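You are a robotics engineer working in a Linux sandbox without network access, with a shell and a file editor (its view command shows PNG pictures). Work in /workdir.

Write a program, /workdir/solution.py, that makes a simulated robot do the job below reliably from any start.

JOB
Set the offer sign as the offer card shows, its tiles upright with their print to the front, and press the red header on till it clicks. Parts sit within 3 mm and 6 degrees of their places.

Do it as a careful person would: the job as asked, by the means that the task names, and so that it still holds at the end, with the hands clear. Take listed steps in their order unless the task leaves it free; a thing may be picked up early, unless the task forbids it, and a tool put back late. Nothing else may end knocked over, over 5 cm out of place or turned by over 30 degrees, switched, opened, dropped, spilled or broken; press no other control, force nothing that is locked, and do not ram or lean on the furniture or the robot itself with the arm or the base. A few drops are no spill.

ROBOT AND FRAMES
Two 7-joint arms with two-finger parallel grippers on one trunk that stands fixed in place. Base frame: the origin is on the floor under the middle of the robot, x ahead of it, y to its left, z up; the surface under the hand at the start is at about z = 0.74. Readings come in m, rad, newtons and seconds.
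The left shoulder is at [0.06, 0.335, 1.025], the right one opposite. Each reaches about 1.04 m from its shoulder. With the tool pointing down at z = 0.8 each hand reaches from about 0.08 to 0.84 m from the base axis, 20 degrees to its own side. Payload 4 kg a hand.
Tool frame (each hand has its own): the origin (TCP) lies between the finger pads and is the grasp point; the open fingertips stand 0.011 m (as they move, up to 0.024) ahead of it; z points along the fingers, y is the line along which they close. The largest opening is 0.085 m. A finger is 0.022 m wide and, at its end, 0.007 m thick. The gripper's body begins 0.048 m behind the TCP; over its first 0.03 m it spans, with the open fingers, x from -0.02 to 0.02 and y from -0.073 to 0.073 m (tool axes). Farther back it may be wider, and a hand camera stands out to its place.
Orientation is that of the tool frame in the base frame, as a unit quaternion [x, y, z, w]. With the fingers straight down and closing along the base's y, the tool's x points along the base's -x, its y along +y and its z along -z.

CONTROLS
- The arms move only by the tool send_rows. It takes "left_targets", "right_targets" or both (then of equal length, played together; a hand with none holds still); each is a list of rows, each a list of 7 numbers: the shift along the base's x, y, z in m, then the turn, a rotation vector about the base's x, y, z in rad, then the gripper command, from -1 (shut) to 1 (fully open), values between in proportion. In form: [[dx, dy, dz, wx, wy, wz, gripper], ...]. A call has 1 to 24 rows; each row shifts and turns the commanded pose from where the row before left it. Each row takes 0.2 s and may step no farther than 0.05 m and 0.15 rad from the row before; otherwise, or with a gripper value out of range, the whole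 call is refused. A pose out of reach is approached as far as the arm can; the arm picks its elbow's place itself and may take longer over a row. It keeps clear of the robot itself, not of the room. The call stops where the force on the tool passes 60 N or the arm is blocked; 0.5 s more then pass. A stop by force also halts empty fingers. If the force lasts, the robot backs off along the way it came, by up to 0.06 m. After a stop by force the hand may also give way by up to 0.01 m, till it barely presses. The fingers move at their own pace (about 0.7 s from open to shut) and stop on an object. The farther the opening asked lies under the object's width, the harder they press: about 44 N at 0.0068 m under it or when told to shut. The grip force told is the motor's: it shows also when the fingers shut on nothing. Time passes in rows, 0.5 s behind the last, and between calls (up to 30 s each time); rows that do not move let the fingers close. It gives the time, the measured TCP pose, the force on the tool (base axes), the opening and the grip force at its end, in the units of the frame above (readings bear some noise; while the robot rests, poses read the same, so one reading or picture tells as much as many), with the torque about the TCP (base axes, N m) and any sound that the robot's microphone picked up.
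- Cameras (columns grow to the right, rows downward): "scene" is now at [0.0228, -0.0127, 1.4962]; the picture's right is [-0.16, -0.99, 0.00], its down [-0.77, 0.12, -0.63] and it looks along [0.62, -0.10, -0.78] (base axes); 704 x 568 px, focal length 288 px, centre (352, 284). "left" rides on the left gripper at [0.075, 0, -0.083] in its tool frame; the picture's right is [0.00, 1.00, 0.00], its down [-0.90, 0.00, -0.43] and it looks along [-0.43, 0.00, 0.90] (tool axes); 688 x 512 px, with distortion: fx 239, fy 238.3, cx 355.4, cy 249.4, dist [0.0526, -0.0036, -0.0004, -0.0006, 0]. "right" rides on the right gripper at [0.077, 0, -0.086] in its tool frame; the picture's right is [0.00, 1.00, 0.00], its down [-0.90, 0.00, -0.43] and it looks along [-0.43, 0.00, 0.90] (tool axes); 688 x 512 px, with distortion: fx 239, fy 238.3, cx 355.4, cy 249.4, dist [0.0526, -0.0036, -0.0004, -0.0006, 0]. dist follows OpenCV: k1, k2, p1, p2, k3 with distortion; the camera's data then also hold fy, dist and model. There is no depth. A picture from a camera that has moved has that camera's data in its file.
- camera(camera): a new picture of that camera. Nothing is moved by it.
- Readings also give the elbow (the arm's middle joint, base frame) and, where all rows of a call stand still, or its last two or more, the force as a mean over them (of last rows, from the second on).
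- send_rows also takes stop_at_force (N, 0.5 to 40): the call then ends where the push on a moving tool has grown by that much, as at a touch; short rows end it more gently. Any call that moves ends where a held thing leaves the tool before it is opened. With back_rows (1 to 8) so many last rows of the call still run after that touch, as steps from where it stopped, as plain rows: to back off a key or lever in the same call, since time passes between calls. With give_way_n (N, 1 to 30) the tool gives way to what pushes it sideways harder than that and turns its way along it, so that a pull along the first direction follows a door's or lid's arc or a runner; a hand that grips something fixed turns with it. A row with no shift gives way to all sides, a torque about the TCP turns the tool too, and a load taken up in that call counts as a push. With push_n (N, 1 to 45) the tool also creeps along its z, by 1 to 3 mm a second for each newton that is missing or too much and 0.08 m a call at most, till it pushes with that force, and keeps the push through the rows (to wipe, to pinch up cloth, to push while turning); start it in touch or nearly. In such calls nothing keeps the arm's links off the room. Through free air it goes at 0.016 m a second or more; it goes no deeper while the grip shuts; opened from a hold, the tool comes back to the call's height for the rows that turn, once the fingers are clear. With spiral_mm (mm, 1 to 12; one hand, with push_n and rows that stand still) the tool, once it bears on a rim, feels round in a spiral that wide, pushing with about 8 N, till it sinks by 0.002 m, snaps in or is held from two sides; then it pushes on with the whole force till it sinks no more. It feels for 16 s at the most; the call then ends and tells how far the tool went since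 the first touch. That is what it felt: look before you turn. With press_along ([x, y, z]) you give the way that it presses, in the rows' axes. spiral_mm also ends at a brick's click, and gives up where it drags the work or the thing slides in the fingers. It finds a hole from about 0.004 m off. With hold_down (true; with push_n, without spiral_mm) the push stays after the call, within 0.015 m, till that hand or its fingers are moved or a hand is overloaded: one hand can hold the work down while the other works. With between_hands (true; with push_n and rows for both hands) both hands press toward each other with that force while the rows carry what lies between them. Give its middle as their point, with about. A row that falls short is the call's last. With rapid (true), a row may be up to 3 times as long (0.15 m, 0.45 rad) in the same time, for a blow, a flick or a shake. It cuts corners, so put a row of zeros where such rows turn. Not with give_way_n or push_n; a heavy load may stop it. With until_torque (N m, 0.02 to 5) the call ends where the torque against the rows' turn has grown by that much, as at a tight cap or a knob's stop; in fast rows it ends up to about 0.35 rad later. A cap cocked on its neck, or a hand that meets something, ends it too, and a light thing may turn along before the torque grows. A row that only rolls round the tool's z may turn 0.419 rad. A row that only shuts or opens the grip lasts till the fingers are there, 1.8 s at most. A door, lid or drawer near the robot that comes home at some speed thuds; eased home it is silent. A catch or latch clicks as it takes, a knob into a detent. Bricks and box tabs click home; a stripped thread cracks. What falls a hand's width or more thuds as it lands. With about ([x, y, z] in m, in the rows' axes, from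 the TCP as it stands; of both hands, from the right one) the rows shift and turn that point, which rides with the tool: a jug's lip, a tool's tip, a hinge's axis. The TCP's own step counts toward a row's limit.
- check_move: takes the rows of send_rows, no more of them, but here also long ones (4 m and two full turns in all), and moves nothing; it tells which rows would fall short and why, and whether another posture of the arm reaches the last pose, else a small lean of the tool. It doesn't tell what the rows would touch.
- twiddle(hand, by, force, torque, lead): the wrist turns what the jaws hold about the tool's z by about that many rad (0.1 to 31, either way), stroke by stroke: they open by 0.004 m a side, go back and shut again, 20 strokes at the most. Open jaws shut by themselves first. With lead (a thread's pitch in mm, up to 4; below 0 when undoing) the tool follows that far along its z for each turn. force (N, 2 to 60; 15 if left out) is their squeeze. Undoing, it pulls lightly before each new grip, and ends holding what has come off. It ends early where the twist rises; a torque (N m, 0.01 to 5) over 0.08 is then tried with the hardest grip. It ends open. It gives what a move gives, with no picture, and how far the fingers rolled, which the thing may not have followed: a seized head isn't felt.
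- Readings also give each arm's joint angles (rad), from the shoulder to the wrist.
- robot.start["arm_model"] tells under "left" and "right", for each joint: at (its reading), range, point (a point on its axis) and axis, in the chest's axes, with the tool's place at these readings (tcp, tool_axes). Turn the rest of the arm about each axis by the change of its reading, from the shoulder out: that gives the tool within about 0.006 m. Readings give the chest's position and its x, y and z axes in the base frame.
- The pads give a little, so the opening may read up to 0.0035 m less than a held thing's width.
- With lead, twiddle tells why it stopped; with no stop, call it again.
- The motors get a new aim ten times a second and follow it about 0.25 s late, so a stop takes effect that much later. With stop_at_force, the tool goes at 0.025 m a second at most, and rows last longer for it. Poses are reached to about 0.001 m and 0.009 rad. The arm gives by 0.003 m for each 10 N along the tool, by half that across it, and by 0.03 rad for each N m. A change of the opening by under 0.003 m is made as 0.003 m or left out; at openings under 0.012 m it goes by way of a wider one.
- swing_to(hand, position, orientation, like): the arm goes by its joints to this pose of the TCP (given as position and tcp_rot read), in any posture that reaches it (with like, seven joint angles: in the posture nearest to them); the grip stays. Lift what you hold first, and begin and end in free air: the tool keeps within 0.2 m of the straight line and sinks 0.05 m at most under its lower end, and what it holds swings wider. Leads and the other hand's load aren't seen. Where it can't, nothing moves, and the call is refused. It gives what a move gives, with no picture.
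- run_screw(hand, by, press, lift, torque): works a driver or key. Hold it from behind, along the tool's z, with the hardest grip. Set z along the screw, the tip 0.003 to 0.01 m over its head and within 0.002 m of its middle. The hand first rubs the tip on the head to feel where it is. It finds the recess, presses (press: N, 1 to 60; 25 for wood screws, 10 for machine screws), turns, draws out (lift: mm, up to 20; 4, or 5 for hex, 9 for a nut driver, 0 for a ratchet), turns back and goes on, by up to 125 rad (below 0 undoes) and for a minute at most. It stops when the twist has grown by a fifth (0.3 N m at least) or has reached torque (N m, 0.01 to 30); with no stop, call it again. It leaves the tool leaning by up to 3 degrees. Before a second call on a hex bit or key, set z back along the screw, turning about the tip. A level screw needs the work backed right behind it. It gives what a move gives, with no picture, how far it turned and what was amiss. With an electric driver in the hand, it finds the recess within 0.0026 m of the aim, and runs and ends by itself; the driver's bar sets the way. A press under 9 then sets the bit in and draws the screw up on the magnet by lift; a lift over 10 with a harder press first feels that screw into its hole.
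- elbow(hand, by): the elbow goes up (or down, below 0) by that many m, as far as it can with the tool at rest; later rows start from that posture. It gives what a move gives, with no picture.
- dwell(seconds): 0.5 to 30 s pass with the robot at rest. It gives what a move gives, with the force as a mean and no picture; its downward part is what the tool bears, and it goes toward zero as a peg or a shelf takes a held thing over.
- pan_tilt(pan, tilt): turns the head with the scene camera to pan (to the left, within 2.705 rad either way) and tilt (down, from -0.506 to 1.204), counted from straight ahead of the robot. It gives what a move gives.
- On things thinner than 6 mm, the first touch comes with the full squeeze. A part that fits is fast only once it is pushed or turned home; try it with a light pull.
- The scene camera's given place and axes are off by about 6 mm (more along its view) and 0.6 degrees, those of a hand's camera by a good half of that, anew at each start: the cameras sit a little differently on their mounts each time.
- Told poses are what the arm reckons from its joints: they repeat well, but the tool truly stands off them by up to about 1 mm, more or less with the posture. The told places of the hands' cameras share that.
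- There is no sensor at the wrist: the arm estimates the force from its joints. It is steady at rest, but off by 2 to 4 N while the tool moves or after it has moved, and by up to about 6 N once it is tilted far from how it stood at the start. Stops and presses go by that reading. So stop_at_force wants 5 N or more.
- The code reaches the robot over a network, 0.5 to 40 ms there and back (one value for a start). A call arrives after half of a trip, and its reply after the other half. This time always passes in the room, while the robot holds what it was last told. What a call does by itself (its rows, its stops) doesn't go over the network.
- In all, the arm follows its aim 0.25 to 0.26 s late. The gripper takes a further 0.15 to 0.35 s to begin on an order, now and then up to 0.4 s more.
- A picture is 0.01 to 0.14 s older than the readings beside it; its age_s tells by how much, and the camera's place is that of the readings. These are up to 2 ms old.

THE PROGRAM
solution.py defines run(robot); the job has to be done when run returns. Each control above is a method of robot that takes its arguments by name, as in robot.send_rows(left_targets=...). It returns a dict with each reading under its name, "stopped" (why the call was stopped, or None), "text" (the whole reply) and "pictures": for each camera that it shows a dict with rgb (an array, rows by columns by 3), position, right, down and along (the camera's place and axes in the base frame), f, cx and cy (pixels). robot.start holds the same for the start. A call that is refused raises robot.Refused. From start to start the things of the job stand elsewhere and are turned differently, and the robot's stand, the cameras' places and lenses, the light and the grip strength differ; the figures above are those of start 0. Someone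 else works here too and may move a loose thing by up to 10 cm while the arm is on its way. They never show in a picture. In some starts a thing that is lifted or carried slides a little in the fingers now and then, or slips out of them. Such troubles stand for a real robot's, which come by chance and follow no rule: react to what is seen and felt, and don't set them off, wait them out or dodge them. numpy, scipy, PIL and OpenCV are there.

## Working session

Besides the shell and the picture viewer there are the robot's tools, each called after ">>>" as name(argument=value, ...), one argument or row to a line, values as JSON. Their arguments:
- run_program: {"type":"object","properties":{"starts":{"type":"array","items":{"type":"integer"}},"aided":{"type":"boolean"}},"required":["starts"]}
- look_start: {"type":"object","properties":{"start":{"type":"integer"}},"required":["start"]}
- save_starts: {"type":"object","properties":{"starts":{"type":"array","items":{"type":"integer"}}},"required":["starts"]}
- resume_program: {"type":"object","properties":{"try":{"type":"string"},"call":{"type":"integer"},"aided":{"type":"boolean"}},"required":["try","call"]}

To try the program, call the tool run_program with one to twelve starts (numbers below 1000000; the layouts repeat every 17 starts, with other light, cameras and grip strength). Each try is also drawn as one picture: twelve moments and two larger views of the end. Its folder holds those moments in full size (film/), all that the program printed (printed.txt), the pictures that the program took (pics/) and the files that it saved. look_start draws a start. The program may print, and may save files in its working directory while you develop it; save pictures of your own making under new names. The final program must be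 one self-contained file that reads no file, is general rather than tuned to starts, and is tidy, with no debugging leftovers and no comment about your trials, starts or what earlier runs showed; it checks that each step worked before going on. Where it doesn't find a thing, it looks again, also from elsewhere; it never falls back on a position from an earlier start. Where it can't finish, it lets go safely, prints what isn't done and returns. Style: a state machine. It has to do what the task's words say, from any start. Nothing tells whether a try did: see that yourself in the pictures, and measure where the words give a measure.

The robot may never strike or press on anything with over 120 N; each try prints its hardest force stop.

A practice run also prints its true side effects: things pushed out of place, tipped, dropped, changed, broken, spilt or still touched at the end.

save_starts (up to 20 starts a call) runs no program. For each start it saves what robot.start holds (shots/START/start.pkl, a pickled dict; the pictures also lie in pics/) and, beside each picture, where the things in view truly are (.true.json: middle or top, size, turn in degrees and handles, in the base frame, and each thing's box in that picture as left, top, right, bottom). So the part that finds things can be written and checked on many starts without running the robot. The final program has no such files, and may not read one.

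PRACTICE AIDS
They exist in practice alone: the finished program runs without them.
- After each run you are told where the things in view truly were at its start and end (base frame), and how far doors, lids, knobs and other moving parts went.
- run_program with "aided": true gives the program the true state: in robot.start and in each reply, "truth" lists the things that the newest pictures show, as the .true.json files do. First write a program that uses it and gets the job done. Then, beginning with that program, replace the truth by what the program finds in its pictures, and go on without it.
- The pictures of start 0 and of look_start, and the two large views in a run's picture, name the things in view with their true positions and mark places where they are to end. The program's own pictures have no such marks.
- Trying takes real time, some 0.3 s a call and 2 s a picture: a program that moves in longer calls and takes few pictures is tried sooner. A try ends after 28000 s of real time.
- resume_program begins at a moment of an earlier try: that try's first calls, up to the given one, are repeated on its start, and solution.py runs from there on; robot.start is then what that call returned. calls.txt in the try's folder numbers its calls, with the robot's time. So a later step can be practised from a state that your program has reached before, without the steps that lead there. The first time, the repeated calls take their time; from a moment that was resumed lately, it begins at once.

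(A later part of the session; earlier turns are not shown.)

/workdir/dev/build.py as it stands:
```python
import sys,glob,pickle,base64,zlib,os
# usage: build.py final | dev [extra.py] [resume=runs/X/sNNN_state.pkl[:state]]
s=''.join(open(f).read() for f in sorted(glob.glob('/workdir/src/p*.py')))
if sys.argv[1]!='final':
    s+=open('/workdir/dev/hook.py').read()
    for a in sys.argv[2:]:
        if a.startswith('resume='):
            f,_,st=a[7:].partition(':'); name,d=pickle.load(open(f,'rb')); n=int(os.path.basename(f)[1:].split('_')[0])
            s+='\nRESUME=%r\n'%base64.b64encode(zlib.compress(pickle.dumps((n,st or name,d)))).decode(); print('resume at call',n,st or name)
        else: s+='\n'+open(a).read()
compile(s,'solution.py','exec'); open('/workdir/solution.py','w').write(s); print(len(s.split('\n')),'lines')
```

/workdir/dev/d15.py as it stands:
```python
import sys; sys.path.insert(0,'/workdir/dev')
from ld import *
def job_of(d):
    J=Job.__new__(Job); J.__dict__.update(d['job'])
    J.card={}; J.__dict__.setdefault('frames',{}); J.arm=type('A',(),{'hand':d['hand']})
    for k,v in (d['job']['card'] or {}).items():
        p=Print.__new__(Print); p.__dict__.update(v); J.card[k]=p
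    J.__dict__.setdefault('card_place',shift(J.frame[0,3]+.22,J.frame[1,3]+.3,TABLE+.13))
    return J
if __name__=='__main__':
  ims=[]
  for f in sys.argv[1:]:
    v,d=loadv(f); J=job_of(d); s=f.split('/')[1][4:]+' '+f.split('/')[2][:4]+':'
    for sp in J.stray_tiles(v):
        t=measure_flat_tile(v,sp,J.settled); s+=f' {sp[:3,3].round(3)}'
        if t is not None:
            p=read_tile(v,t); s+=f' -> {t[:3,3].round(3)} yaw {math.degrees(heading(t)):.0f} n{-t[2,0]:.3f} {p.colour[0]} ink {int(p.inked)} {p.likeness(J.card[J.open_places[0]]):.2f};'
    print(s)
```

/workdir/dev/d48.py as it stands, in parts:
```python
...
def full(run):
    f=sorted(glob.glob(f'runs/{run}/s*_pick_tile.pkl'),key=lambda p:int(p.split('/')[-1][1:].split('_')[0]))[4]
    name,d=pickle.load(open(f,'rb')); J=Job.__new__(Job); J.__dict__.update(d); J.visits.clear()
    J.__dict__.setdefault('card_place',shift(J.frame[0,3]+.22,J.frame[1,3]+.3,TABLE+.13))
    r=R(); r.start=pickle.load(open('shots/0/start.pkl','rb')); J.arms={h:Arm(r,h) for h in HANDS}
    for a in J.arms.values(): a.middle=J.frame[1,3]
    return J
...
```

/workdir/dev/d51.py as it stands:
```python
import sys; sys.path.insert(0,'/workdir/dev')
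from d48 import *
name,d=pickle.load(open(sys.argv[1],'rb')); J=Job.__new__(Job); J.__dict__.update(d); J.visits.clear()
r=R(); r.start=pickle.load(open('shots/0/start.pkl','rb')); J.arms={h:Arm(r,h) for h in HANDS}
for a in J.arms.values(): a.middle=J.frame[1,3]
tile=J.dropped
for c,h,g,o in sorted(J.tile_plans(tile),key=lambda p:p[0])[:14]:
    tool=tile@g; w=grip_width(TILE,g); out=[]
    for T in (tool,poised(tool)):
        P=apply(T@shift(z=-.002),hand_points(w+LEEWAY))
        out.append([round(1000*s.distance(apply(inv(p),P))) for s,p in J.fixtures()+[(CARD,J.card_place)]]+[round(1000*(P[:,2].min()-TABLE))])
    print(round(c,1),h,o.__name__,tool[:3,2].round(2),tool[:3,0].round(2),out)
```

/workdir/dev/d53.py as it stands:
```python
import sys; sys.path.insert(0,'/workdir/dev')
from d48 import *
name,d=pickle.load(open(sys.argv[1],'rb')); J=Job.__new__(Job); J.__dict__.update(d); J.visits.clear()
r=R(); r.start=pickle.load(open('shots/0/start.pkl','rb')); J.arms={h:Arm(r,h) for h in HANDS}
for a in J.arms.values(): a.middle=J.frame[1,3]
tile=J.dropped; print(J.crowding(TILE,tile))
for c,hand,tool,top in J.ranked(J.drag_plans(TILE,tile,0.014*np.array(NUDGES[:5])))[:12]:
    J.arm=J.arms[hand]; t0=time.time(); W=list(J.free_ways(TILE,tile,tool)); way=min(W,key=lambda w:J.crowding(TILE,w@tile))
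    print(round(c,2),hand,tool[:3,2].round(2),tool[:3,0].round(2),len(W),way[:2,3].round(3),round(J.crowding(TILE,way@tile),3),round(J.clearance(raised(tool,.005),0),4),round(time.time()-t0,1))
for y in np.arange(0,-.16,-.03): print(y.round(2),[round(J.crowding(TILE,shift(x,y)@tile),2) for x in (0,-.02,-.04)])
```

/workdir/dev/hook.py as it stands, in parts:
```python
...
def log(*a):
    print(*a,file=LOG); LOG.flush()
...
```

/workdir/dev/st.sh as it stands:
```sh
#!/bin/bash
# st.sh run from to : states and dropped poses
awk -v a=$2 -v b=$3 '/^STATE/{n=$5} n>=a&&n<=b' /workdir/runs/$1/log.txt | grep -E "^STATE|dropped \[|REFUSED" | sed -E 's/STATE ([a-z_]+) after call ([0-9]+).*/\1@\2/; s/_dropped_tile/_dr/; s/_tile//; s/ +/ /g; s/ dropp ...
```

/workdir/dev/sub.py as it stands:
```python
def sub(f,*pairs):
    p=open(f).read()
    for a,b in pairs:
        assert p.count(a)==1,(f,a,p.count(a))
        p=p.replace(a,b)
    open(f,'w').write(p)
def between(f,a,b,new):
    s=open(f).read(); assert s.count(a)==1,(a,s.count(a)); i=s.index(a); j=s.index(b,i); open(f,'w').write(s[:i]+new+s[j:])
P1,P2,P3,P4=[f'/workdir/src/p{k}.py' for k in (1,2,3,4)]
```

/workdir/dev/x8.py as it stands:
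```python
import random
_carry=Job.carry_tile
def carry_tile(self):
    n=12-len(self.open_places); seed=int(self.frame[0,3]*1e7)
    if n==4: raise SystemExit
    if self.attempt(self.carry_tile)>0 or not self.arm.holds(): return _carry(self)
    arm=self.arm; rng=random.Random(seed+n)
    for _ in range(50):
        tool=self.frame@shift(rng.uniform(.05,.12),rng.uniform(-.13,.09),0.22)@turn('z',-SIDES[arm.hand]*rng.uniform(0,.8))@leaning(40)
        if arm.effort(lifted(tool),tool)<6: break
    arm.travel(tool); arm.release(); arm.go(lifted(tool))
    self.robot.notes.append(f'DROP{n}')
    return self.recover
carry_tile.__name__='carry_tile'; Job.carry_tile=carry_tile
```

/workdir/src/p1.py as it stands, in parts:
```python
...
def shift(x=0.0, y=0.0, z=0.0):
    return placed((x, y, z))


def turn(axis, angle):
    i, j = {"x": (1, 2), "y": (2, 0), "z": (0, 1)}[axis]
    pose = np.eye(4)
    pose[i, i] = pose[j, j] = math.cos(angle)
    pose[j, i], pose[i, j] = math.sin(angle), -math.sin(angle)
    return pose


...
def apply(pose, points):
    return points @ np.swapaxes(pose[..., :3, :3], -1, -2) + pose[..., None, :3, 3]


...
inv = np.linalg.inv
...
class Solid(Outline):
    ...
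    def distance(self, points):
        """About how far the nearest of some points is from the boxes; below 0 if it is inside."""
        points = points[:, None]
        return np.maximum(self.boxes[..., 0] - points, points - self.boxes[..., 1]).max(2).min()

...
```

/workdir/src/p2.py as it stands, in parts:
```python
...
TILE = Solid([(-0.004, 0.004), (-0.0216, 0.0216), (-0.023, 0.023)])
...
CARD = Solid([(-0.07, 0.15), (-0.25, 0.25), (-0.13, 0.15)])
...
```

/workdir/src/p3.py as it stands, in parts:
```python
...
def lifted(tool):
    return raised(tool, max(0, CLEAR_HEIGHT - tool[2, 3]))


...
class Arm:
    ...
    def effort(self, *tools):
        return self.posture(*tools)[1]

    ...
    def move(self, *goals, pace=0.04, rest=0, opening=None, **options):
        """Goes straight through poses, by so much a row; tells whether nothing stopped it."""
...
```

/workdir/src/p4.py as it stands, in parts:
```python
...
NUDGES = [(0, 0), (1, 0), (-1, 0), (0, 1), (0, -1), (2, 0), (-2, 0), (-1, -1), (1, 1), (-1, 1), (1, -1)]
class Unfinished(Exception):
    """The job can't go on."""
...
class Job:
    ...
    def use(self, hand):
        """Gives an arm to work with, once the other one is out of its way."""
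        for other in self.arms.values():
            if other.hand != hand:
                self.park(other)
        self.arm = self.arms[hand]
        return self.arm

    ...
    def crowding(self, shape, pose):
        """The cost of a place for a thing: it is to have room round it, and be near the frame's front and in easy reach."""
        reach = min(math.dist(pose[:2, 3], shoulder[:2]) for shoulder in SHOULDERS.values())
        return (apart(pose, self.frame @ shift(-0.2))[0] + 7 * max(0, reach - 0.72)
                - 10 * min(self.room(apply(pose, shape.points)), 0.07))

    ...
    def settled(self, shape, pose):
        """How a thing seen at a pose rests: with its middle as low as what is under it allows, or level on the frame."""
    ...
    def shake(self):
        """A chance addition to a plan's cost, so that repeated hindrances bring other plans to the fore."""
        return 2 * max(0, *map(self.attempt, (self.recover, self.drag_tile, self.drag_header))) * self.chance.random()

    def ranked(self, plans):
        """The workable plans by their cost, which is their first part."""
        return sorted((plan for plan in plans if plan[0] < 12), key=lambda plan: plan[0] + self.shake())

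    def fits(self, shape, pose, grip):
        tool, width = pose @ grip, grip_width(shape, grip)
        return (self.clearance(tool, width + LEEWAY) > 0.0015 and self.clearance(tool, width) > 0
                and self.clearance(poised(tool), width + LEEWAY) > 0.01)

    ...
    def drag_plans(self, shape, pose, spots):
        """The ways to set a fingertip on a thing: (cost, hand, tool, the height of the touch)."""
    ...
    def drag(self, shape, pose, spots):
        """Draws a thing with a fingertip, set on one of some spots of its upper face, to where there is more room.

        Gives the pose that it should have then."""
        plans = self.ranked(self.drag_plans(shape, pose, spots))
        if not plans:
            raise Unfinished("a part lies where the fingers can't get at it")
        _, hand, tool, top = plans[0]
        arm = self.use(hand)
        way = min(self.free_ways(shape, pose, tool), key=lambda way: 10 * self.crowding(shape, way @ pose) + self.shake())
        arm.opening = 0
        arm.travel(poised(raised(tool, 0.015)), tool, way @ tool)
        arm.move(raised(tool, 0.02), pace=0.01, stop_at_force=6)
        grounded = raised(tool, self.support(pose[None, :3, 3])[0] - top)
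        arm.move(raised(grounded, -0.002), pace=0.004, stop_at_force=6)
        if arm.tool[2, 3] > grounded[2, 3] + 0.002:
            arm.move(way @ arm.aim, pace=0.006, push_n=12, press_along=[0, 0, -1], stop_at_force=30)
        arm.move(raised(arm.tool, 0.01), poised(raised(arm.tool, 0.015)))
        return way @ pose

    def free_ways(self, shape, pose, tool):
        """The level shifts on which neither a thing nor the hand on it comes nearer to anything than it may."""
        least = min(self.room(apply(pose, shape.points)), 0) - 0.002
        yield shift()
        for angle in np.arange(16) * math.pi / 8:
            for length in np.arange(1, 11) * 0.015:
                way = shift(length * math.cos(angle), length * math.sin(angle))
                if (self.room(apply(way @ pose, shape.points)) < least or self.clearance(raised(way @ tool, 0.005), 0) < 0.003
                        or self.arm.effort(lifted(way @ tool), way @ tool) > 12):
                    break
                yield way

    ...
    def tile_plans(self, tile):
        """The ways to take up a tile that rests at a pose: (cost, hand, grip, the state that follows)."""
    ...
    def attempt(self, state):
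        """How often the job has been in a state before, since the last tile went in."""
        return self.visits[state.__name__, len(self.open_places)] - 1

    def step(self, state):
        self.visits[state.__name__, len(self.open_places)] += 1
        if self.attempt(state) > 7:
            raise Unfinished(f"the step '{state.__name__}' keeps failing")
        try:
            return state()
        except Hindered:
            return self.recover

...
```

```bash
cd /workdir && dev/st.sh 042_start51 0 600 | cut -c1-120 | head -10; cat > dev/dr.sh <<'EOF'
#!/bin/bash
grep -E "push_n" -B1 /workdir/runs/$1/log.txt | grep send_rows | sed -E "s/send_rows//; s/_targets//; s/'elb'.*\]\)//; s/[{}'(),]//g; s/stopped in row//; s/; the comm.*//; s/stop_at_force/saf/; s/(left|right) hand:/ /; s/press_along: \[0 0 -1\]//; s/the force on.*/STOP/" | cut -c1-150
EOF
chmod +x dev/dr.sh; dev/dr.sh 042_start51; f=$(ls runs/042_start51/s*_drag_tile.pkl | sort -V | sed -n 2p); python3 dev/d53.py $f | head -14;  python3 dev/d51.py $f | head -8
```

```text
calibrate@0 survey@4 read_offer@8 reads@13 pick@29 carry@37 recover@42 check@45 pick@47 find_dr@51  
 [ 0.7004 -0.1691 0.7693] [-0.97 0.22 0. ] False False pick_dr@153 drag@153 find_dr@160  
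 [ 0.7047 -0.1972 0.7503] [-0. 0. 1.] False False pick_dr@209 drag@209 find_dr@216  
 [ 0.7055 -0.197 0.7503] [-0. 0. 1.] False False pick_dr@240 drag@240 find_dr@247  
 [ 0.7305 -0.1969 0.7481] [-0.21 -0.01 -0.98] False False pick_dr@267 drag@267 find_dr@274  
 [ 0.7544 -0.1958 0.7603] [-0.98 0.15 -0.12] True False pick_dr@290 drag@290 find_dr@297  
 [ 0.7461 -0.1848 0.744 ] [0. 0. 1.] True True pick_dr@312 drag@312 find_dr@319  
 [ 0.7589 -0.159 0.744 ] [0. 0. 1.] True True pick_dr@334 drag@334 find_dr@341  
 [ 0.7552 -0.1699 0.744 ] [0. 0. 1.] True True pick_dr@361 drag@361 find_dr@368 
  #158  right: 18 saf: 6 t 284.7 r [0.7154 -0.1854 0.8132] F [1.6 0.5 1.2] gap 0.0   9   STOP
  #159  right: 18 push_n: 12  saf: 30 t 289.3 r [0.7143 -0.2904 0.7662] F [2.3 1.8 0.6] gap 0.0   
  #214  right: 8 saf: 6 t 372.0 r [0.7063 -0.2218 0.7797] F [1.7 1.3 2.6] gap 0.0   8   STOP
  #215  right: 1 push_n: 12  saf: 30 t 372.7 r [0.7064 -0.2215 0.7796] F [-0.1 1.0 7.0] gap 0.0   
  #245  right: 8 saf: 6 t 420.0 r [0.7061 -0.2099 0.7754] F [1.5 1.6 1.9] gap 0.0   8   STOP
  #246  right: 8 push_n: 12  saf: 30 t 422.3 r [0.7503 -0.2102 0.7703] F [-0.8 0.2 6.9] gap 0.0   
  #272  right: 9 saf: 6 t 463.6 r [0.7281 -0.2089 0.775] F [2.4 1.3 1.6] gap 0.0   7   STOP
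  #273  right: 8 push_n: 12  saf: 30 t 465.9 r [0.7692 -0.2268 0.7593] F [-2.0 0.6 4.0] gap 0.0   
  #295  right: 11 saf: 6 t 505.3 r [0.7567 -0.2213 0.8076] F [-0.1 -0.5 0.9] gap 0.0   4   STOP
  #296  right: 5 push_n: 12  saf: 30 t 507.0 r [0.7782 -0.2004 0.7912] F [0.2 0.0 0.2] gap 0.0   
  #317  right: 8 saf: 6 t 549.7 r [0.7462 -0.1979 0.7675] F [1.1 0.6 1.2] gap 0.0   8   STOP
  #318  right: 5 push_n: 12  saf: 30 t 551.4 r [0.76 -0.1728 0.7671] F [0.6 -3.2 12.6] gap 0.0   
  #339  right: 8 saf: 6 t 596.5 r [0.7592 -0.1695 0.7715] F [1.2 0.6 2.6] gap 0.0   8   STOP
  #340  right: 3 push_n: 12  saf: 30 t 597.6 r [0.7552 -0.1804 0.7715] F [3.8 4.6 9.3] gap 0.0   
  #366  right: 8 saf: 6 t 644.0 r [0.7565 -0.1661 0.7714] F [1.5 0.5 1.9] gap 0.0   8   STOP
  #367  right: 1 push_n: 12  saf: 30 t 644.7 r [0.757 -0.1658 0.7715] F [1.9 0.7 5.6] gap 0.0   
0.2509698479152416
2.95 right [ 0.    0.74 -0.67] [-1.  0. -0.] 27 [ 0.029 -0.069] 0.162 0.0078 0.2
3.31 right [ 0.    0.74 -0.67] [ 1. -0.  0.] 26 [ 0.029 -0.069] 0.162 0.0053 0.2
3.58 right [ 0.    0.74 -0.67] [ 1. -0.  0.] 31 [0.053 0.053] 0.16 0.0078 0.2
3.86 right [ 0.    0.74 -0.67] [ 0.   -0.67 -0.74] 1 [0. 0.] 0.251 -0.004 0.1
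3.87 right [ 0.19  0.72 -0.67] [ 0.97 -0.26  0.  ] 39 [ 0.097 -0.04 ] -0.036 0.0078 0.2
3.98 right [ 0.19  0.72 -0.67] [-0.97  0.26 -0.  ] 36 [ 0.083 -0.034] -0.004 0.0078 0.2
4.17 right [ 0.    0.74 -0.67] [0.   0.67 0.74] 24 [-0.    -0.075] 0.154 0.0055 0.1
4.27 right [ 0.    0.74 -0.67] [-1.  0. -0.] 29 [-0.    -0.075] 0.154 0.0078 0.2
4.29 right [ 0.    0.74 -0.67] [ 0.   -0.67 -0.74] 7 [0.042 0.042] 0.243 -0.004 0.1
4.3 right [ 0.    0.74 -0.67] [ 1. -0.  0.] 27 [-0.    -0.075] 0.154 0.0078 0.2
4.35 right [ 0.    0.74 -0.67] [-1.  0. -0.] 30 [ 0.029 -0.069] 0.162 0.0078 0.2
4.53 right [ 0.19  0.72 -0.67] [-0.17 -0.65 -0.74] 1 [0. 0.] 0.251 -0.004 0.1
0.0 [np.float64(0.25), np.float64(0.24), np.float64(0.21)]
4.4 right shift_tile [ 0.34  0.02 -0.94] [0.94 0.06 0.34] [[-2, 192, 46, 97, 9], [-2, 188, 65, 109, 72]]
4.7 right shift_tile [ 0. -0. -1.] [-0.06  1.   -0.  ] [[-2, 177, 67, 90, 10], [-2, 177, 81, 90, 75]]
4.8 right shift_tile [ 0.34  0.02 -0.94] [-0.94 -0.06 -0.34] [[-2, 190, 42, 97, 9], [-2, 186, 65, 109, 72]]
4.8 right shift_tile [-0. -0. -1.] [ 1.    0.06 -0.  ] [[-1, 202, 50, 90, 10], [-1, 202, 67, 90, 75]]
4.9 right shift_tile [-0. -0. -1.] [ 1.    0.06 -0.  ] [[-1, 198, 45, 91, 10], [-1, 198, 63, 91, 75]]
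4.9 right shift_tile [ 0.34  0.02 -0.94] [0.94 0.06 0.34] [[-2, 196, 48, 92, 9], [-2, 191, 70, 99, 72]]
4.9 right shift_tile [ 0.34  0.02 -0.94] [0.94 0.06 0.34] [[-2, 188, 43, 107, 9], [-2, 184, 62, 110, 72]]
5.1 right shift_tile [ 0. -0. -1.] [-0.06  1.   -0.  ] [[-2, 186, 61, 94, 10], [-2, 186, 72, 94, 75]]
```

```bash
cd /workdir && dev/st.sh 042_start53 0 600 | cut -c1-120 | head -10; dev/dr.sh 042_start53 | awk 'NR%2==0'; dev/st.sh 042_start65 0 900 | cut -c1-150 | head -16
```

```text
calibrate@0 survey@4 read_offer@8 reads@14 pick@30 carry@38 recover@43 check@46 pick@48 find_dr@51  
 [ 0.758 -0.1265 0.7693] [-0.93 -0.36 -0. ] False False pick_dr@128 drag@128 find_dr@136  
 [ 0.7727 -0.1481 0.7495] [ 0.23 -0. 0.97] True True pick_dr@209 drag@209 find_dr@216  
 [ 0.7777 -0.1821 0.7483] [ 0.2 -0.02 0.98] True True pick_dr@253 drag@253 find_dr@259  
 [ 0.7781 -0.184 0.7483] [ 0.21 -0.01 0.98] True True pick_dr@293 drag@293 find_dr@300  
 [ 0.7802 -0.1849 0.7479] [ 0.19 -0.01 0.98] True True pick_dr@333 drag@333 find_dr@340  
 [ 0.7812 -0.2968 0.744 ] [-0. 0. 1.] True True pick_dr@355 shift@363 find_dr@370  
 [ 0.469 -0.1422 0.744 ] [-0. -0. 1.] True True pick_dr@386 shift@396 find_dr@403  
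 [0.4707 0.0191 0.744 ] [ 0. -0. 1.] True True pick_dr@416 carry@426 insert@430 check@440 pick@444 carry@454 recover@459
 [ 0.7891 -0.1183 0.7476] [-0.13 0. -0.99] False False pick_dr@569 drag@569 
  #134  right: 24 push_n: 12  saf: 30 t 281.5 r [0.7623 -0.2883 0.7592] F [-2.3 9.5 12.0] gap 0.0   
  #214  right: 9 saf: 6 t 406.7 r [0.7712 -0.1606 0.7754] F [-3.6 -0.1 0.6] gap 0.0   8   STOP
  #257  right: 9 saf: 6 t 484.3 r [0.7766 -0.1925 0.7785] F [-0.5 1.3 -0.3] gap 0.0   8   STOP
  #298  right: 9 saf: 6 t 546.5 r [0.7749 -0.1931 0.778] F [-1.4 1.6 0.0] gap 0.0   7   STOP
  #338  right: 9 saf: 6 t 606.8 r [0.7778 -0.1793 0.7777] F [-2.5 0.8 1.7] gap 0.0   7   STOP
calibrate@0 survey@4 read_offer@8 reads@13 pick@29 carry@37 recover@42 check@45 pick@47 find_dr@50  
 [ 0.7427 -0.2656 0.744 ] [0. 0. 1.] True True pick_dr@68 shift@76 find_dr@83  
 [ 0.3498 -0.0595 0.744 ] [-0. 0. 1.] True True pick_dr@97 carry@104 insert@108 check@114 pick@118 carry@128 recover@133 check@136 pick@138 find_dr@14
 [ 0.7624 -0.0345 0.744 ] [ 0. 0. -1.] False False pick_dr@199 drag@199 find_dr@206  
 [ 0.7636 -0.1653 0.744 ] [ 0. 0. -1.] False False pick_dr@221 drag@221 find_dr@228  
 [ 0.7662 -0.235 0.744 ] [ 0. 0. -1.] False False pick_dr@243 shift@251 find_dr@258  
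 [ 0.3503 -0.0603 0.744 ] [ 0. 0. -1.] False False pick_dr@271 turn@281 shift@298 find_dr@304  
 [0.3533 0.0196 0.744 ] [ 0. -0. 1.] True True pick_dr@322 carry@332  #334  REF insert@337 check@345 pick@349 carry@356 recover@361 check@364 pick@366
 [ 0.7284 -0.1671 0.7487] [-0.17 0. -0.98] False False pick_dr@387 drag@387 find_dr@394  
 [ 0.7351 -0.1695 0.7479] [-0.15 0. -0.99] False False pick_dr@427 drag@427 find_dr@434  
 [ 0.7427 -0.1699 0.7474] [-0.12 0.01 -0.99] False False pick_dr@467 drag@467 find_dr@474  
 [ 0.7812 -0.1661 0.744 ] [-0. 0. -1.] False False pick_dr@489 shift@497  #500  REF  #500  REF  #502  REF find_dr@507  
 [ 0.3504 -0.0615 0.744 ] [ 0. -0. -1.] False False pick_dr@522 find_dr@531  
 [ 0.2803 -0.0188 0.744 ] [ 0. 0. -1.] False False pick_dr@589 turn@599 shift@616 find_dr@623  
 [0.3504 0.0228 0.744 ] [-0. -0. 1.] True True pick_dr@639 carry@646  #648  REF recover@648 check@651 pick@653 find_dr@658  
 [0.3869 0.0738 0.744 ] [ 0. -0. 1.] True True pick_dr@679 carry@689  #691  REF insert@694 check@700 pick@704 carry@714 recover@719 check@722 pick@724
```

```bash
cd /workdir && python3 - <<'EOF'
import sys
sys.path.insert(0,'dev')
from sub import *
sub(P4,('''        plans = self.ranked(self.drag_plans(shape, pose, spots))
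        if not plans:
            raise Unfinished("a part lies where the fingers can't get at it")
        _, hand, tool, top = plans[0]
        arm = self.use(hand)
        way = min(self.free_ways(shape, pose, tool), key=lambda way: 10 * self.crowding(shape, way @ pose) + self.shake())
''','''        moves = []
        for cost, hand, tool, top in self.ranked(self.drag_plans(shape, pose, spots))[:25]:
            cost += self.shake()
            moves += [(cost + 10 * self.crowding(shape, way @ pose) + self.shake() / 2, hand, tool, top, way)
                      for way in self.free_ways(self.arms[hand], shape, pose, tool)]
        if not moves:
            raise Unfinished("a part lies where the fingers can't get at it")
        _, hand, tool, top, way = min(moves, key=lambda move: move[0])
        arm = self.use(hand)
'''),
('''    def free_ways(self, shape, pose, tool):''','''    def free_ways(self, arm, shape, pose, tool):'''),
('''or self.arm.effort(lifted(way @ tool), way @ tool) > 12):''','''or arm.effort(lifted(way @ tool), way @ tool) > 12):'''),
('''        return 2 * max(0, *map(self.attempt, (self.recover, self.drag_tile, self.drag_header))) * self.chance.random()
''','''        hindrances = max(map(self.attempt, (self.recover, self.drag_tile, self.drag_header)))
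        return 2 * np.clip(hindrances, 0, 3) * self.chance.random()
'''),
('if self.attempt(state) > 7:','if self.attempt(state) > 9:'))
EOF
cat > dev/d49.py <<'EOF'
import sys; sys.path.insert(0,'/workdir/dev')
from d48 import *
rng=np.random.default_rng(1)
for run in sys.argv[1:]:
    J=full(run); print(run,J.frame[:2,3]); t0=time.time(); mx=0
    for dx in (0.15,0.11,0.08,0.06):
        row=''
        for dy in (0.1,0.03,-0.04,-0.1):
            tile=J.settled(TILE,J.frame@shift(dx,dy,0.004)@turn('z',rng.uniform(0,6.28))@turn('y',math.pi/2))
            if CARD.distance(apply(inv(J.card_place)@tile,TILE.points))<0: row+='x'.ljust(22); continue
            J.dropped_read=True; s=''
            for k in range(3):
                p=next((p for p in J.ranked(J.tile_plans(tile)) if J.fits(TILE,tile,p[2])),None)
                if p: s+=f'P{p[0]:.1f}'; break
                t1=time.time()
                M=[(c+10*J.crowding(TILE,w@tile),h,w) for c,h,tool,top in J.ranked(J.drag_plans(TILE,tile,0.014*np.array(NUDGES[:5])))[:25] for w in J.free_ways(J.arms[h],TILE,tile,tool)]
                mx=max(mx,time.time()-t1)
                if not M: s+='-'; break
                _,hand,way=min(M,key=lambda m:m[0]); tile=J.settled(TILE,way@tile); s+=hand[0]
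            row+=(s+' %.2f %.2f'%tuple(tile[:2,3]-J.frame[:2,3])).ljust(22)
        print(dx,'\t',row,flush=True)
    print(time.time()-t0,mx)
EOF
(timeout 570 python3 dev/d49.py 034_start42 034_start41 > /tmp/a.txt 2>&1 &) ; timeout 570 python3 dev/d49.py 032_start39; sleep 100; cat /tmp/a.txt
```

```text
032_start39 [ 0.769  -0.0588]
0.15 	 x                     x                     rrr 0.15 -0.10        rrr 0.15 -0.10        
0.11 	 lP5.6 0.05 0.24       - 0.11 0.03           rrr 0.08 -0.15        rP8.0 0.09 -0.14      
0.08 	 lP5.3 0.08 0.25       - 0.08 0.03           - 0.08 -0.04          rrP4.4 -0.07 -0.16    
0.06 	 lP5.3 0.02 0.20       - 0.06 0.03           - 0.06 -0.04          rrr 0.06 -0.10        
182.60305619239807 10.443161249160767
034_start42 [ 0.6686 -0.0601]
0.15 	 x                     x                     P5.3 0.15 -0.04       P8.1 0.15 -0.10       
0.11 	 lP5.8 0.08 0.13       rP5.3 0.11 -0.12      rP4.4 0.11 -0.19      P6.5 0.11 -0.10       
0.08 	 lP8.1 0.07 0.13       rrP4.4 0.08 -0.21     rP4.4 0.08 -0.19      rP4.4 0.08 -0.25      
0.06 	 lll 0.04 0.10         - 0.06 0.03           - 0.06 -0.04          rP4.5 0.11 -0.22      
116.72020506858826 12.65103554725647
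034_start41 [ 0.7207 -0.0102]
0.15 	 x                     x                     rrP5.4 0.12 -0.22     rP5.9 0.10 -0.21      
0.11 	 lP4.7 0.06 0.21       - 0.11 0.03           rP5.7 0.11 -0.19      rP5.7 0.11 -0.22      
0.08 	 lP5.7 0.08 0.25       - 0.08 0.03           - 0.08 -0.04          rP5.0 0.08 -0.21      
0.06 	 lP4.7 0.06 0.22       - 0.06 0.03           - 0.06 -0.04          rP5.0 0.06 -0.19      
124.34630918502808 15.09867787361145
```

```bash
cd /workdir && python3 dev/build.py dev dev/x8.py && cp -r src dev/src_043
```

```text
1815 lines
```

>>> run_program(
  starts=[51,57,62],
)

```text
start 51: the program ran to its end; ended at 986 s after 583 calls; force stops 1, the hardest at 60 N; side effects: none; picture: runs/043_start51/film.png
truly, at the start (base frame, m): letter n tile middle [0.535, 0.218, 0.769], turned -65.0 degrees; figure seven tile middle [0.565, 0.155, 0.769], turned -65.0 degrees; letter s tile middle [0.595, 0.092, 0.769], turned -65.0 degrees; stroke tile middle [0.612, 0.255, 0.769], turned -65.0 degrees; letter d tile middle [0.672, 0.129, 0.769], turned -65.0 degrees; letter l tile middle [0.688, 0.292, 0.769], turned -65.0 degrees; letter p tile middle [0.557, -0.287, 0.769], turned -114.0 degrees; letter y tile middle [0.528, -0.35, 0.769], turned -114.0 degrees; rupee tile middle [0.499, -0.414, 0.769], turned -114.0 degrees; letter i tile middle [0.634, -0.322, 0.769], turned -114.0 degrees; figure nine tile middle [0.605, -0.386, 0.769], turned -114.0 degrees; letter o tile middle [0.576, -0.449, 0.769], turned -114.0 degrees; red sign header middle [0.505, -0.072, 0.759], turned -63.0 degrees; figure six tile middle [0.642, 0.192, 0.769], turned -65.0 degrees; tile stand middle [0.642, 0.192, 0.748], turned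 -65.0 degrees
truly, at the end (base frame, m): letter n tile middle [0.535, 0.218, 0.769], turned -65.0 degrees; figure seven tile middle [0.735, -0.125, 0.749], turned -71.0 degrees; letter s tile middle [0.595, 0.092, 0.769], turned -65.0 degrees; stroke tile middle [0.612, 0.255, 0.769], turned -65.0 degrees; letter d tile middle [0.672, 0.129, 0.769], turned -65.0 degrees; letter l tile middle [0.688, 0.292, 0.769], turned -65.0 degrees; letter p tile middle [0.557, -0.287, 0.769], turned -114.0 degrees; letter y tile middle [0.528, -0.35, 0.769], turned -115.0 degrees; rupee tile middle [0.671, -0.033, 0.785], turned -90.0 degrees; letter i tile middle [0.634, -0.322, 0.769], turned -115.0 degrees; figure nine tile middle [0.605, -0.385, 0.769], turned -115.0 degrees; letter o tile middle [0.576, -0.449, 0.769], turned -115.0 degrees; red sign header middle [0.505, -0.072, 0.759], turned -63.0 degrees; figure six tile middle [0.642, 0.192, 0.769], turned -65.0 degrees; tile stand middle [0.605, -0.385, 0.748], turned -115.0 degrees; tile stand middle [0.642, 0.192, 0.748], turned -65.0 degrees
Not done: 11 of the tiles and the header couldn't be set (the step 'find_dropped_tile' keeps failing).
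t 986.4 calls 582 elb 0.332 cpu 104 #41 carry_tile: thud; DROP0; #42 REC; pick; drag; pick; shift; pick; #237 refused; #264 carry_tile: thud; DROP1; #265 REC; pick; drag; pick; drag; pick; drag; pick; drag; pick; drag; pick; drag; pick; drag; pick; drag; pick; drag; pick; drag

start 57: the program ran to its end; ended at 1941 s after 1158 calls; force stops 0; side effects: none; picture: runs/043_start57/film.png
truly, at the start (base frame, m): letter n tile middle [0.578, 0.383, 0.769], turned -99.0 degrees; figure seven tile middle [0.567, 0.314, 0.769], turned -99.0 degrees; letter s tile middle [0.556, 0.245, 0.769], turned -99.0 degrees; stroke tile middle [0.662, 0.37, 0.769], turned -99.0 degrees; letter d tile middle [0.64, 0.232, 0.769], turned -99.0 degrees; letter l tile middle [0.746, 0.357, 0.769], turned -99.0 degrees; letter p tile middle [0.638, -0.17, 0.769], turned -88.0 degrees; letter y tile middle [0.641, -0.239, 0.769], turned -88.0 degrees; rupee tile middle [0.644, -0.309, 0.769], turned -88.0 degrees; letter i tile middle [0.723, -0.166, 0.769], turned -88.0 degrees; figure nine tile middle [0.726, -0.236, 0.769], turned -88.0 degrees; letter o tile middle [0.729, -0.306, 0.769], turned -88.0 degrees; red sign header middle [0.538, 0.025, 0.759], turned -68.0 degrees
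truly, at the end (base frame, m): letter n tile middle [0.578, 0.383, 0.769], turned -99.0 degrees; figure seven tile middle [0.67, 0.066, 0.785], turned -90.0 degrees; letter s tile middle [0.556, 0.245, 0.769], turned -99.0 degrees; stroke tile middle [0.662, 0.37, 0.769], turned -99.0 degrees; letter d tile middle [0.64, 0.232, 0.769], turned -99.0 degrees; letter l tile middle [0.746, 0.357, 0.769], turned -99.0 degrees; letter p tile middle [0.638, -0.17, 0.769], turned -88.0 degrees; letter y tile middle [0.641, -0.24, 0.769], turned -88.0 degrees; rupee tile middle [0.67, 0.117, 0.785], turned -90.0 degrees; letter i tile middle [0.723, -0.167, 0.769], turned -88.0 degrees; figure nine tile middle [0.716, 0.03, 0.752], turned -72.0 degrees; letter o tile middle [0.729, -0.306, 0.769], turned -88.0 degrees; red sign header middle [0.538, 0.025, 0.759], turned -68.0 degrees; figure six tile middle [0.651, 0.301, 0.769], turned -99.0 degrees; tile stand middle [0.651, 0.301, 0.748], turned -99.0 degrees; red bumper middle [0.57, -0.49, 0.751], turned -90.0 degrees
Not done: 10 of the tiles and the header couldn't be set (the step 'pick_tile' keeps failing).
t 1940.7 calls 1156 elb 0.352 cpu 48 #42 carry_tile: thud; DROP0; #43 REC; pick; shift; pick; turn; #170 refused; #171 shift_tile: thud, thud; #171 REC; shift; again recover/12; pick; #210 refused; #237 carry_tile: thud; DROP1; #238 REC; pick; shift; pick; turn; shift; pick; #380 carry_tile: thud; DROP2; #381 REC; find_; find_; find_; find_; find_; find_; find_; find_; find_

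start 62: the program ran to its end; ended at 1278 s after 650 calls; force stops 0; side effects: offer o is still touched; picture: runs/043_start62/film.png
truly, at the start (base frame, m): letter n tile middle [0.432, 0.23, 0.769], turned -63.0 degrees; figure seven tile middle [0.464, 0.168, 0.769], turned -63.0 degrees; letter s tile middle [0.495, 0.105, 0.769], turned -63.0 degrees; stroke tile middle [0.508, 0.268, 0.769], turned -63.0 degrees; letter d tile middle [0.571, 0.143, 0.769], turned -63.0 degrees; letter l tile middle [0.584, 0.307, 0.769], turned -63.0 degrees; letter p tile middle [0.561, -0.275, 0.769], turned -96.0 degrees; letter y tile middle [0.554, -0.345, 0.769], turned -96.0 degrees; rupee tile middle [0.547, -0.415, 0.769], turned -96.0 degrees; letter i tile middle [0.645, -0.284, 0.769], turned -96.0 degrees; figure nine tile middle [0.638, -0.353, 0.769], turned -96.0 degrees; letter o tile middle [0.631, -0.423, 0.769], turned -96.0 degrees; red sign header middle [0.555, -0.092, 0.759], turned -78.0 degrees; figure six tile middle [0.539, 0.206, 0.769], turned -63.0 degrees; tile stand middle [0.539, 0.206, 0.748], turned -63.0 degrees
truly, at the end (base frame, m): letter n tile middle [0.432, 0.23, 0.769], turned -63.0 degrees; figure seven tile middle [0.67, -0.035, 0.785], turned -90.0 degrees; letter s tile middle [0.495, 0.105, 0.769], turned -63.0 degrees; stroke tile middle [0.67, -0.136, 0.785], turned -89.0 degrees; letter d tile middle [0.571, 0.143, 0.769], turned -63.0 degrees; letter l tile middle [0.584, 0.307, 0.769], turned -63.0 degrees; letter p tile middle [0.561, -0.275, 0.769], turned -96.0 degrees; letter y tile middle [0.554, -0.345, 0.769], turned -96.0 degrees; rupee tile middle [0.671, 0.017, 0.785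], turned -90.0 degrees; letter i tile middle [0.645, -0.284, 0.769], turned -96.0 degrees; figure nine tile middle [0.67, -0.085, 0.785], turned -90.0 degrees; letter o tile middle [0.632, -0.423, 0.794], turned -96.0 degrees; red sign header middle [0.555, -0.092, 0.759], turned -78.0 degrees; tile stand middle [0.638, -0.353, 0.748], turned -96.0 degrees; figure one tile middle [0.723, -0.362, 0.769], turned -96.0 degrees; thick washer middle [0.66, -0.59, 0.743], turned -90.0 degrees
t 1278.2 calls 646 elb 0.3611 cpu 76 #41 carry_tile: thud; DROP0; #42 REC; pick; drag; pick; drag; pick; shift; pick; turn; shift; pick; #234 carry_tile: thud; DROP1; #235 REC; pick; drag; pick; drag; pick; shift; pick; turn; shift; pick; #448 carry_tile: thud, thud; DROP2; #449 REC; pick; shift; pick; #575 refused; #576 refused; #576 refused; #575 REC; #579 recover: the force on; pick; #623 refused
```

```bash
cd /workdir && grep -n "stopped in\|60 N\|passed" runs/043_start51/log.txt | grep -v "as much as was asked" | cut -c1-420; dev/st.sh 043_start51 265 600 | cut -c1-110 | head -12; n=$(grep -n "stopped in\|60 N\|passed" runs/043_start51/log.txt | grep -v "as much as was asked" | head -1 | cut -d: -f1); sed -n "$((n-5)),$((n+4))p" runs/043_start51/log.txt | cut -c1-260; grep -A14 "STATE carry_tile after call 57" runs/043_start62/log.txt | cut -c1-230
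```

```text
155:  #130 send_rows {'left_targets': 10, 'push_n': 12, 'press_along': [0, 0, -1], 'stop_at_force': 30} t 251.2 ('l', [0.7383, 0.0349, 0.7716], 'F', [-1.1, -1.1, 2.0], 'gap', 0.0097, 'elb', [0.45, 0.3, 1.18], [2.0, -0.8, 0.5]) stopped in row 5 (left hand): the force on the tool passed its limit at 60 N (the readings are from after the stop); the commanded pose is now the measured one 
recover@265 check@268 pick@270 find_dr@273  
 [ 0.7321 -0.0596 0.7484] [-0.16 -0. -0.99] False False pick_dr@329 drag@329 find_dr@336  
 [ 0.733 -0.0963 0.7482] [-0.16 0. -0.99] False False pick_dr@356 drag@356 find_dr@363  
 [ 0.7333 -0.0952 0.7482] [-0.16 0. -0.99] False False pick_dr@383 drag@383 find_dr@390  
 [ 0.735 -0.1037 0.748 ] [-0.15 -0. -0.99] False False pick_dr@410 drag@410 find_dr@417  
 [ 0.7345 -0.105 0.7481] [-0.15 0. -0.99] False False pick_dr@437 drag@437 find_dr@444  
 [ 0.7342 -0.1045 0.7481] [-0.15 -0. -0.99] False False pick_dr@464 drag@464 find_dr@471  
 [ 0.7347 -0.1045 0.7481] [-0.15 -0.01 -0.99] False False pick_dr@491 drag@491 find_dr@498  
 [ 0.736 -0.1267 0.748 ] [-0.15 0. -0.99] False False pick_dr@518 drag@518 find_dr@525  
 [ 0.7344 -0.1262 0.7481] [-0.15 0. -0.99] False False pick_dr@545 drag@545 find_dr@552  
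 [ 0.7328 -0.1227 0.7482] [-0.16 -0. -0.99] False False pick_dr@572 drag@572 find_dr@579 
  #125 send_rows {'left_targets': 3} t 235.2 ('l', [0.557, 0.0584, 1.0505], 'F', [-0.7, -1.3, -2.4], 'gap', 0.0, 'elb', [0.2, 0.24, 1.41], [0.2, 1.1, 0.1])  
  #126 swing_to {} t 242.4 ('l', [0.56, 0.0476, 1.0499], 'F', [1.4, -1.2, -0.1], 'gap', 0.0, 'elb', [0.23, 0.31, 1.41], [2.1, -1.0, 0.2])  
  #127 send_rows {'left_targets': 9} t 244.8 ('l', [0.731, 0.0476, 0.8409], 'F', [-0.1, -1.4, -1.1], 'gap', 0.0, 'elb', [0.42, 0.3, 1.24], [2.1, -0.9, 0.3])  
  #128 send_rows {'left_targets': 6, 'stop_at_force': 6} t 247.5 ('l', [0.737, 0.0222, 0.7917], 'F', [1.0, -0.2, 0.3], 'gap', 0.0, 'elb', [0.44, 0.29, 1.2], [2.0, -0.8, 0.4])  
  #129 send_rows {'left_targets': 9, 'stop_at_force': 6} t 249.7 ('l', [0.7374, 0.0221, 0.7739], 'F', [0.9, -1.1, -0.6], 'gap', 0.0, 'elb', [0.45, 0.29, 1.19], [2.0, -0.8, 0.4]) stopped in row 8 (left hand): the force on the tool changed by as much as was aske
  #130 send_rows {'left_targets': 10, 'push_n': 12, 'press_along': [0, 0, -1], 'stop_at_force': 30} t 251.2 ('l', [0.7383, 0.0349, 0.7716], 'F', [-1.1, -1.1, 2.0], 'gap', 0.0097, 'elb', [0.45, 0.3, 1.18], [2.0, -0.8, 0.5]) stopped in row 5 (left hand): the for
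  #131 send_rows {'left_targets': 3} t 252.4 ('l', [0.7312, 0.0631, 0.8355], 'F', [1.2, -1.2, -1.1], 'gap', 0.0, 'elb', [0.42, 0.31, 1.23], [2.1, -0.9, 0.4])  
STATE find_dropped_tile after call 131 t 252.4 open 12
  #132 send_rows {'left_targets': 9} t 254.9 ('l', [0.5591, 0.0631, 1.0464], 'F', [1.9, -1.0, -0.3], 'gap', 0.0, 'elb', [0.23, 0.32, 1.41], [2.1, -1.0, 0.2])  
  #133 swing_to {} t 262.4 ('l', [0.5601, 0.1405, 1.0497], 'F', [0.6, -1.1, -1.6], 'gap', 0.0, 'elb', [0.19, 0.3, 1.42], [-0.2, 1.0, -0.2])  
STATE carry_tile after call 573 t 1109.0 open 9
  #574 send_rows {'left_targets': 7} t 1111.4 ('l', [0.5033, 0.2653, 1.0502], 'F', [0.8, -0.7, -0.4], 'gap', 0.0439, 'elb', [0.1, 0.32, 1.44], [0.6, 0.8, -1.3])  
  #575 swing_to REFUSED it found no way there; nothing moved [ 0.6  0.4 -0.3  1.6 -2.3 -0.8  1.9] [ 0.56 -0.05  1.05]
  #575 swing_to {} t 1118.1 ('l', [0.6689, 0.0424, 1.1686], 'F', [2.9, -0.1, -0.8], 'gap', 0.0439, 'elb', [0.17, 0.3, 1.43], [-0.6, 0.0, 0.1])  
  #576 swing_to REFUSED it found no way there; nothing moved [ 0.6  0.4 -0.3  1.6 -2.3 -0.8  1.9] [ 0.56 -0.05  1.05]
  #576 swing_to REFUSED it found no way there; nothing moved [ 0.5  0.3 -0.2  1.6 -1.4 -0.4  1. ] [ 0.67 -0.04  1.19]
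STATE recover after call 575 t 1118.1 open 9
  #577 swing_to {} t 1128.8 ('l', [0.3991, -0.0592, 0.9901], 'F', [0.7, 0.1, -1.0], 'gap', 0.0439, 'elb', [0.13, 0.19, 1.42], [0.7, 0.9, 1.5])  
  #578 send_rows {'left_targets': 6} t 1130.7 ('l', [0.3988, -0.0593, 0.8257], 'F', [0.1, 1.5, -1.0], 'gap', 0.0439, 'elb', [0.14, 0.08, 1.35], [1.1, 0.5, 1.0])  
  #579 send_rows {'left_targets': 17, 'stop_at_force': 7} t 1134.9 ('l', [0.399, -0.0595, 0.7657], 'F', [0.3, -0.6, 0.5], 'gap', 0.0439, 'elb', [0.12, 0.02, 1.31], [1.2, 0.4, 0.8]) stopped in row 17 (left hand): the force on the t
  #580 send_rows {'left_targets': 1} t 1136.2 ('l', [0.3991, -0.0595, 0.7657], 'F', [0.6, -0.4, 0.0], 'gap', 0.0637, 'elb', [0.12, 0.02, 1.31], [1.2, 0.4, 0.8])  
  #581 send_rows {'left_targets': 2} t 1137.1 ('l', [0.3787, -0.0581, 0.8347], 'F', [1.7, -2.2, -1.0], 'gap', 0.0637, 'elb', [0.13, 0.08, 1.36], [1.0, 0.5, 1.0])  
  #582 send_rows {'left_targets': 6} t 1138.9 ('l', [0.3786, -0.0587, 1.0507], 'F', [0.5, -0.9, -1.0], 'gap', 0.0637, 'elb', [0.11, 0.22, 1.43], [0.7, 1.0, 1.6])  
  #583 swing_to {} t 1145.7 ('l', [0.4504, 0.2814, 1.0793], 'F', [0.8, -2.3, 0.1], 'gap', 0.0637, 'elb', [0.02, 0.26, 1.44], [-0.2, 0.9, 0.1])  
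  #584 send_rows {'left_targets': 2} t 1146.6 ('l', [0.4503, 0.2813, 1.0794], 'F', [0.9, -2.5, 0.3], 'gap', 0.0637, 'elb', [0.02, 0.26, 1.44], [-0.2, 0.9, 0.1])  
```

```bash
cd /workdir && python3 - <<'EOF'
import sys
sys.path.insert(0,'dev')
from sub import *
sub(P4,('pace=0.006, push_n=12, press_along=[0, 0, -1], stop_at_force=30','pace=0.004, push_n=12, press_along=[0, 0, -1], stop_at_force=20'))
EOF
python3 dev/build.py dev dev/x4.py
```

```text
1821 lines
```

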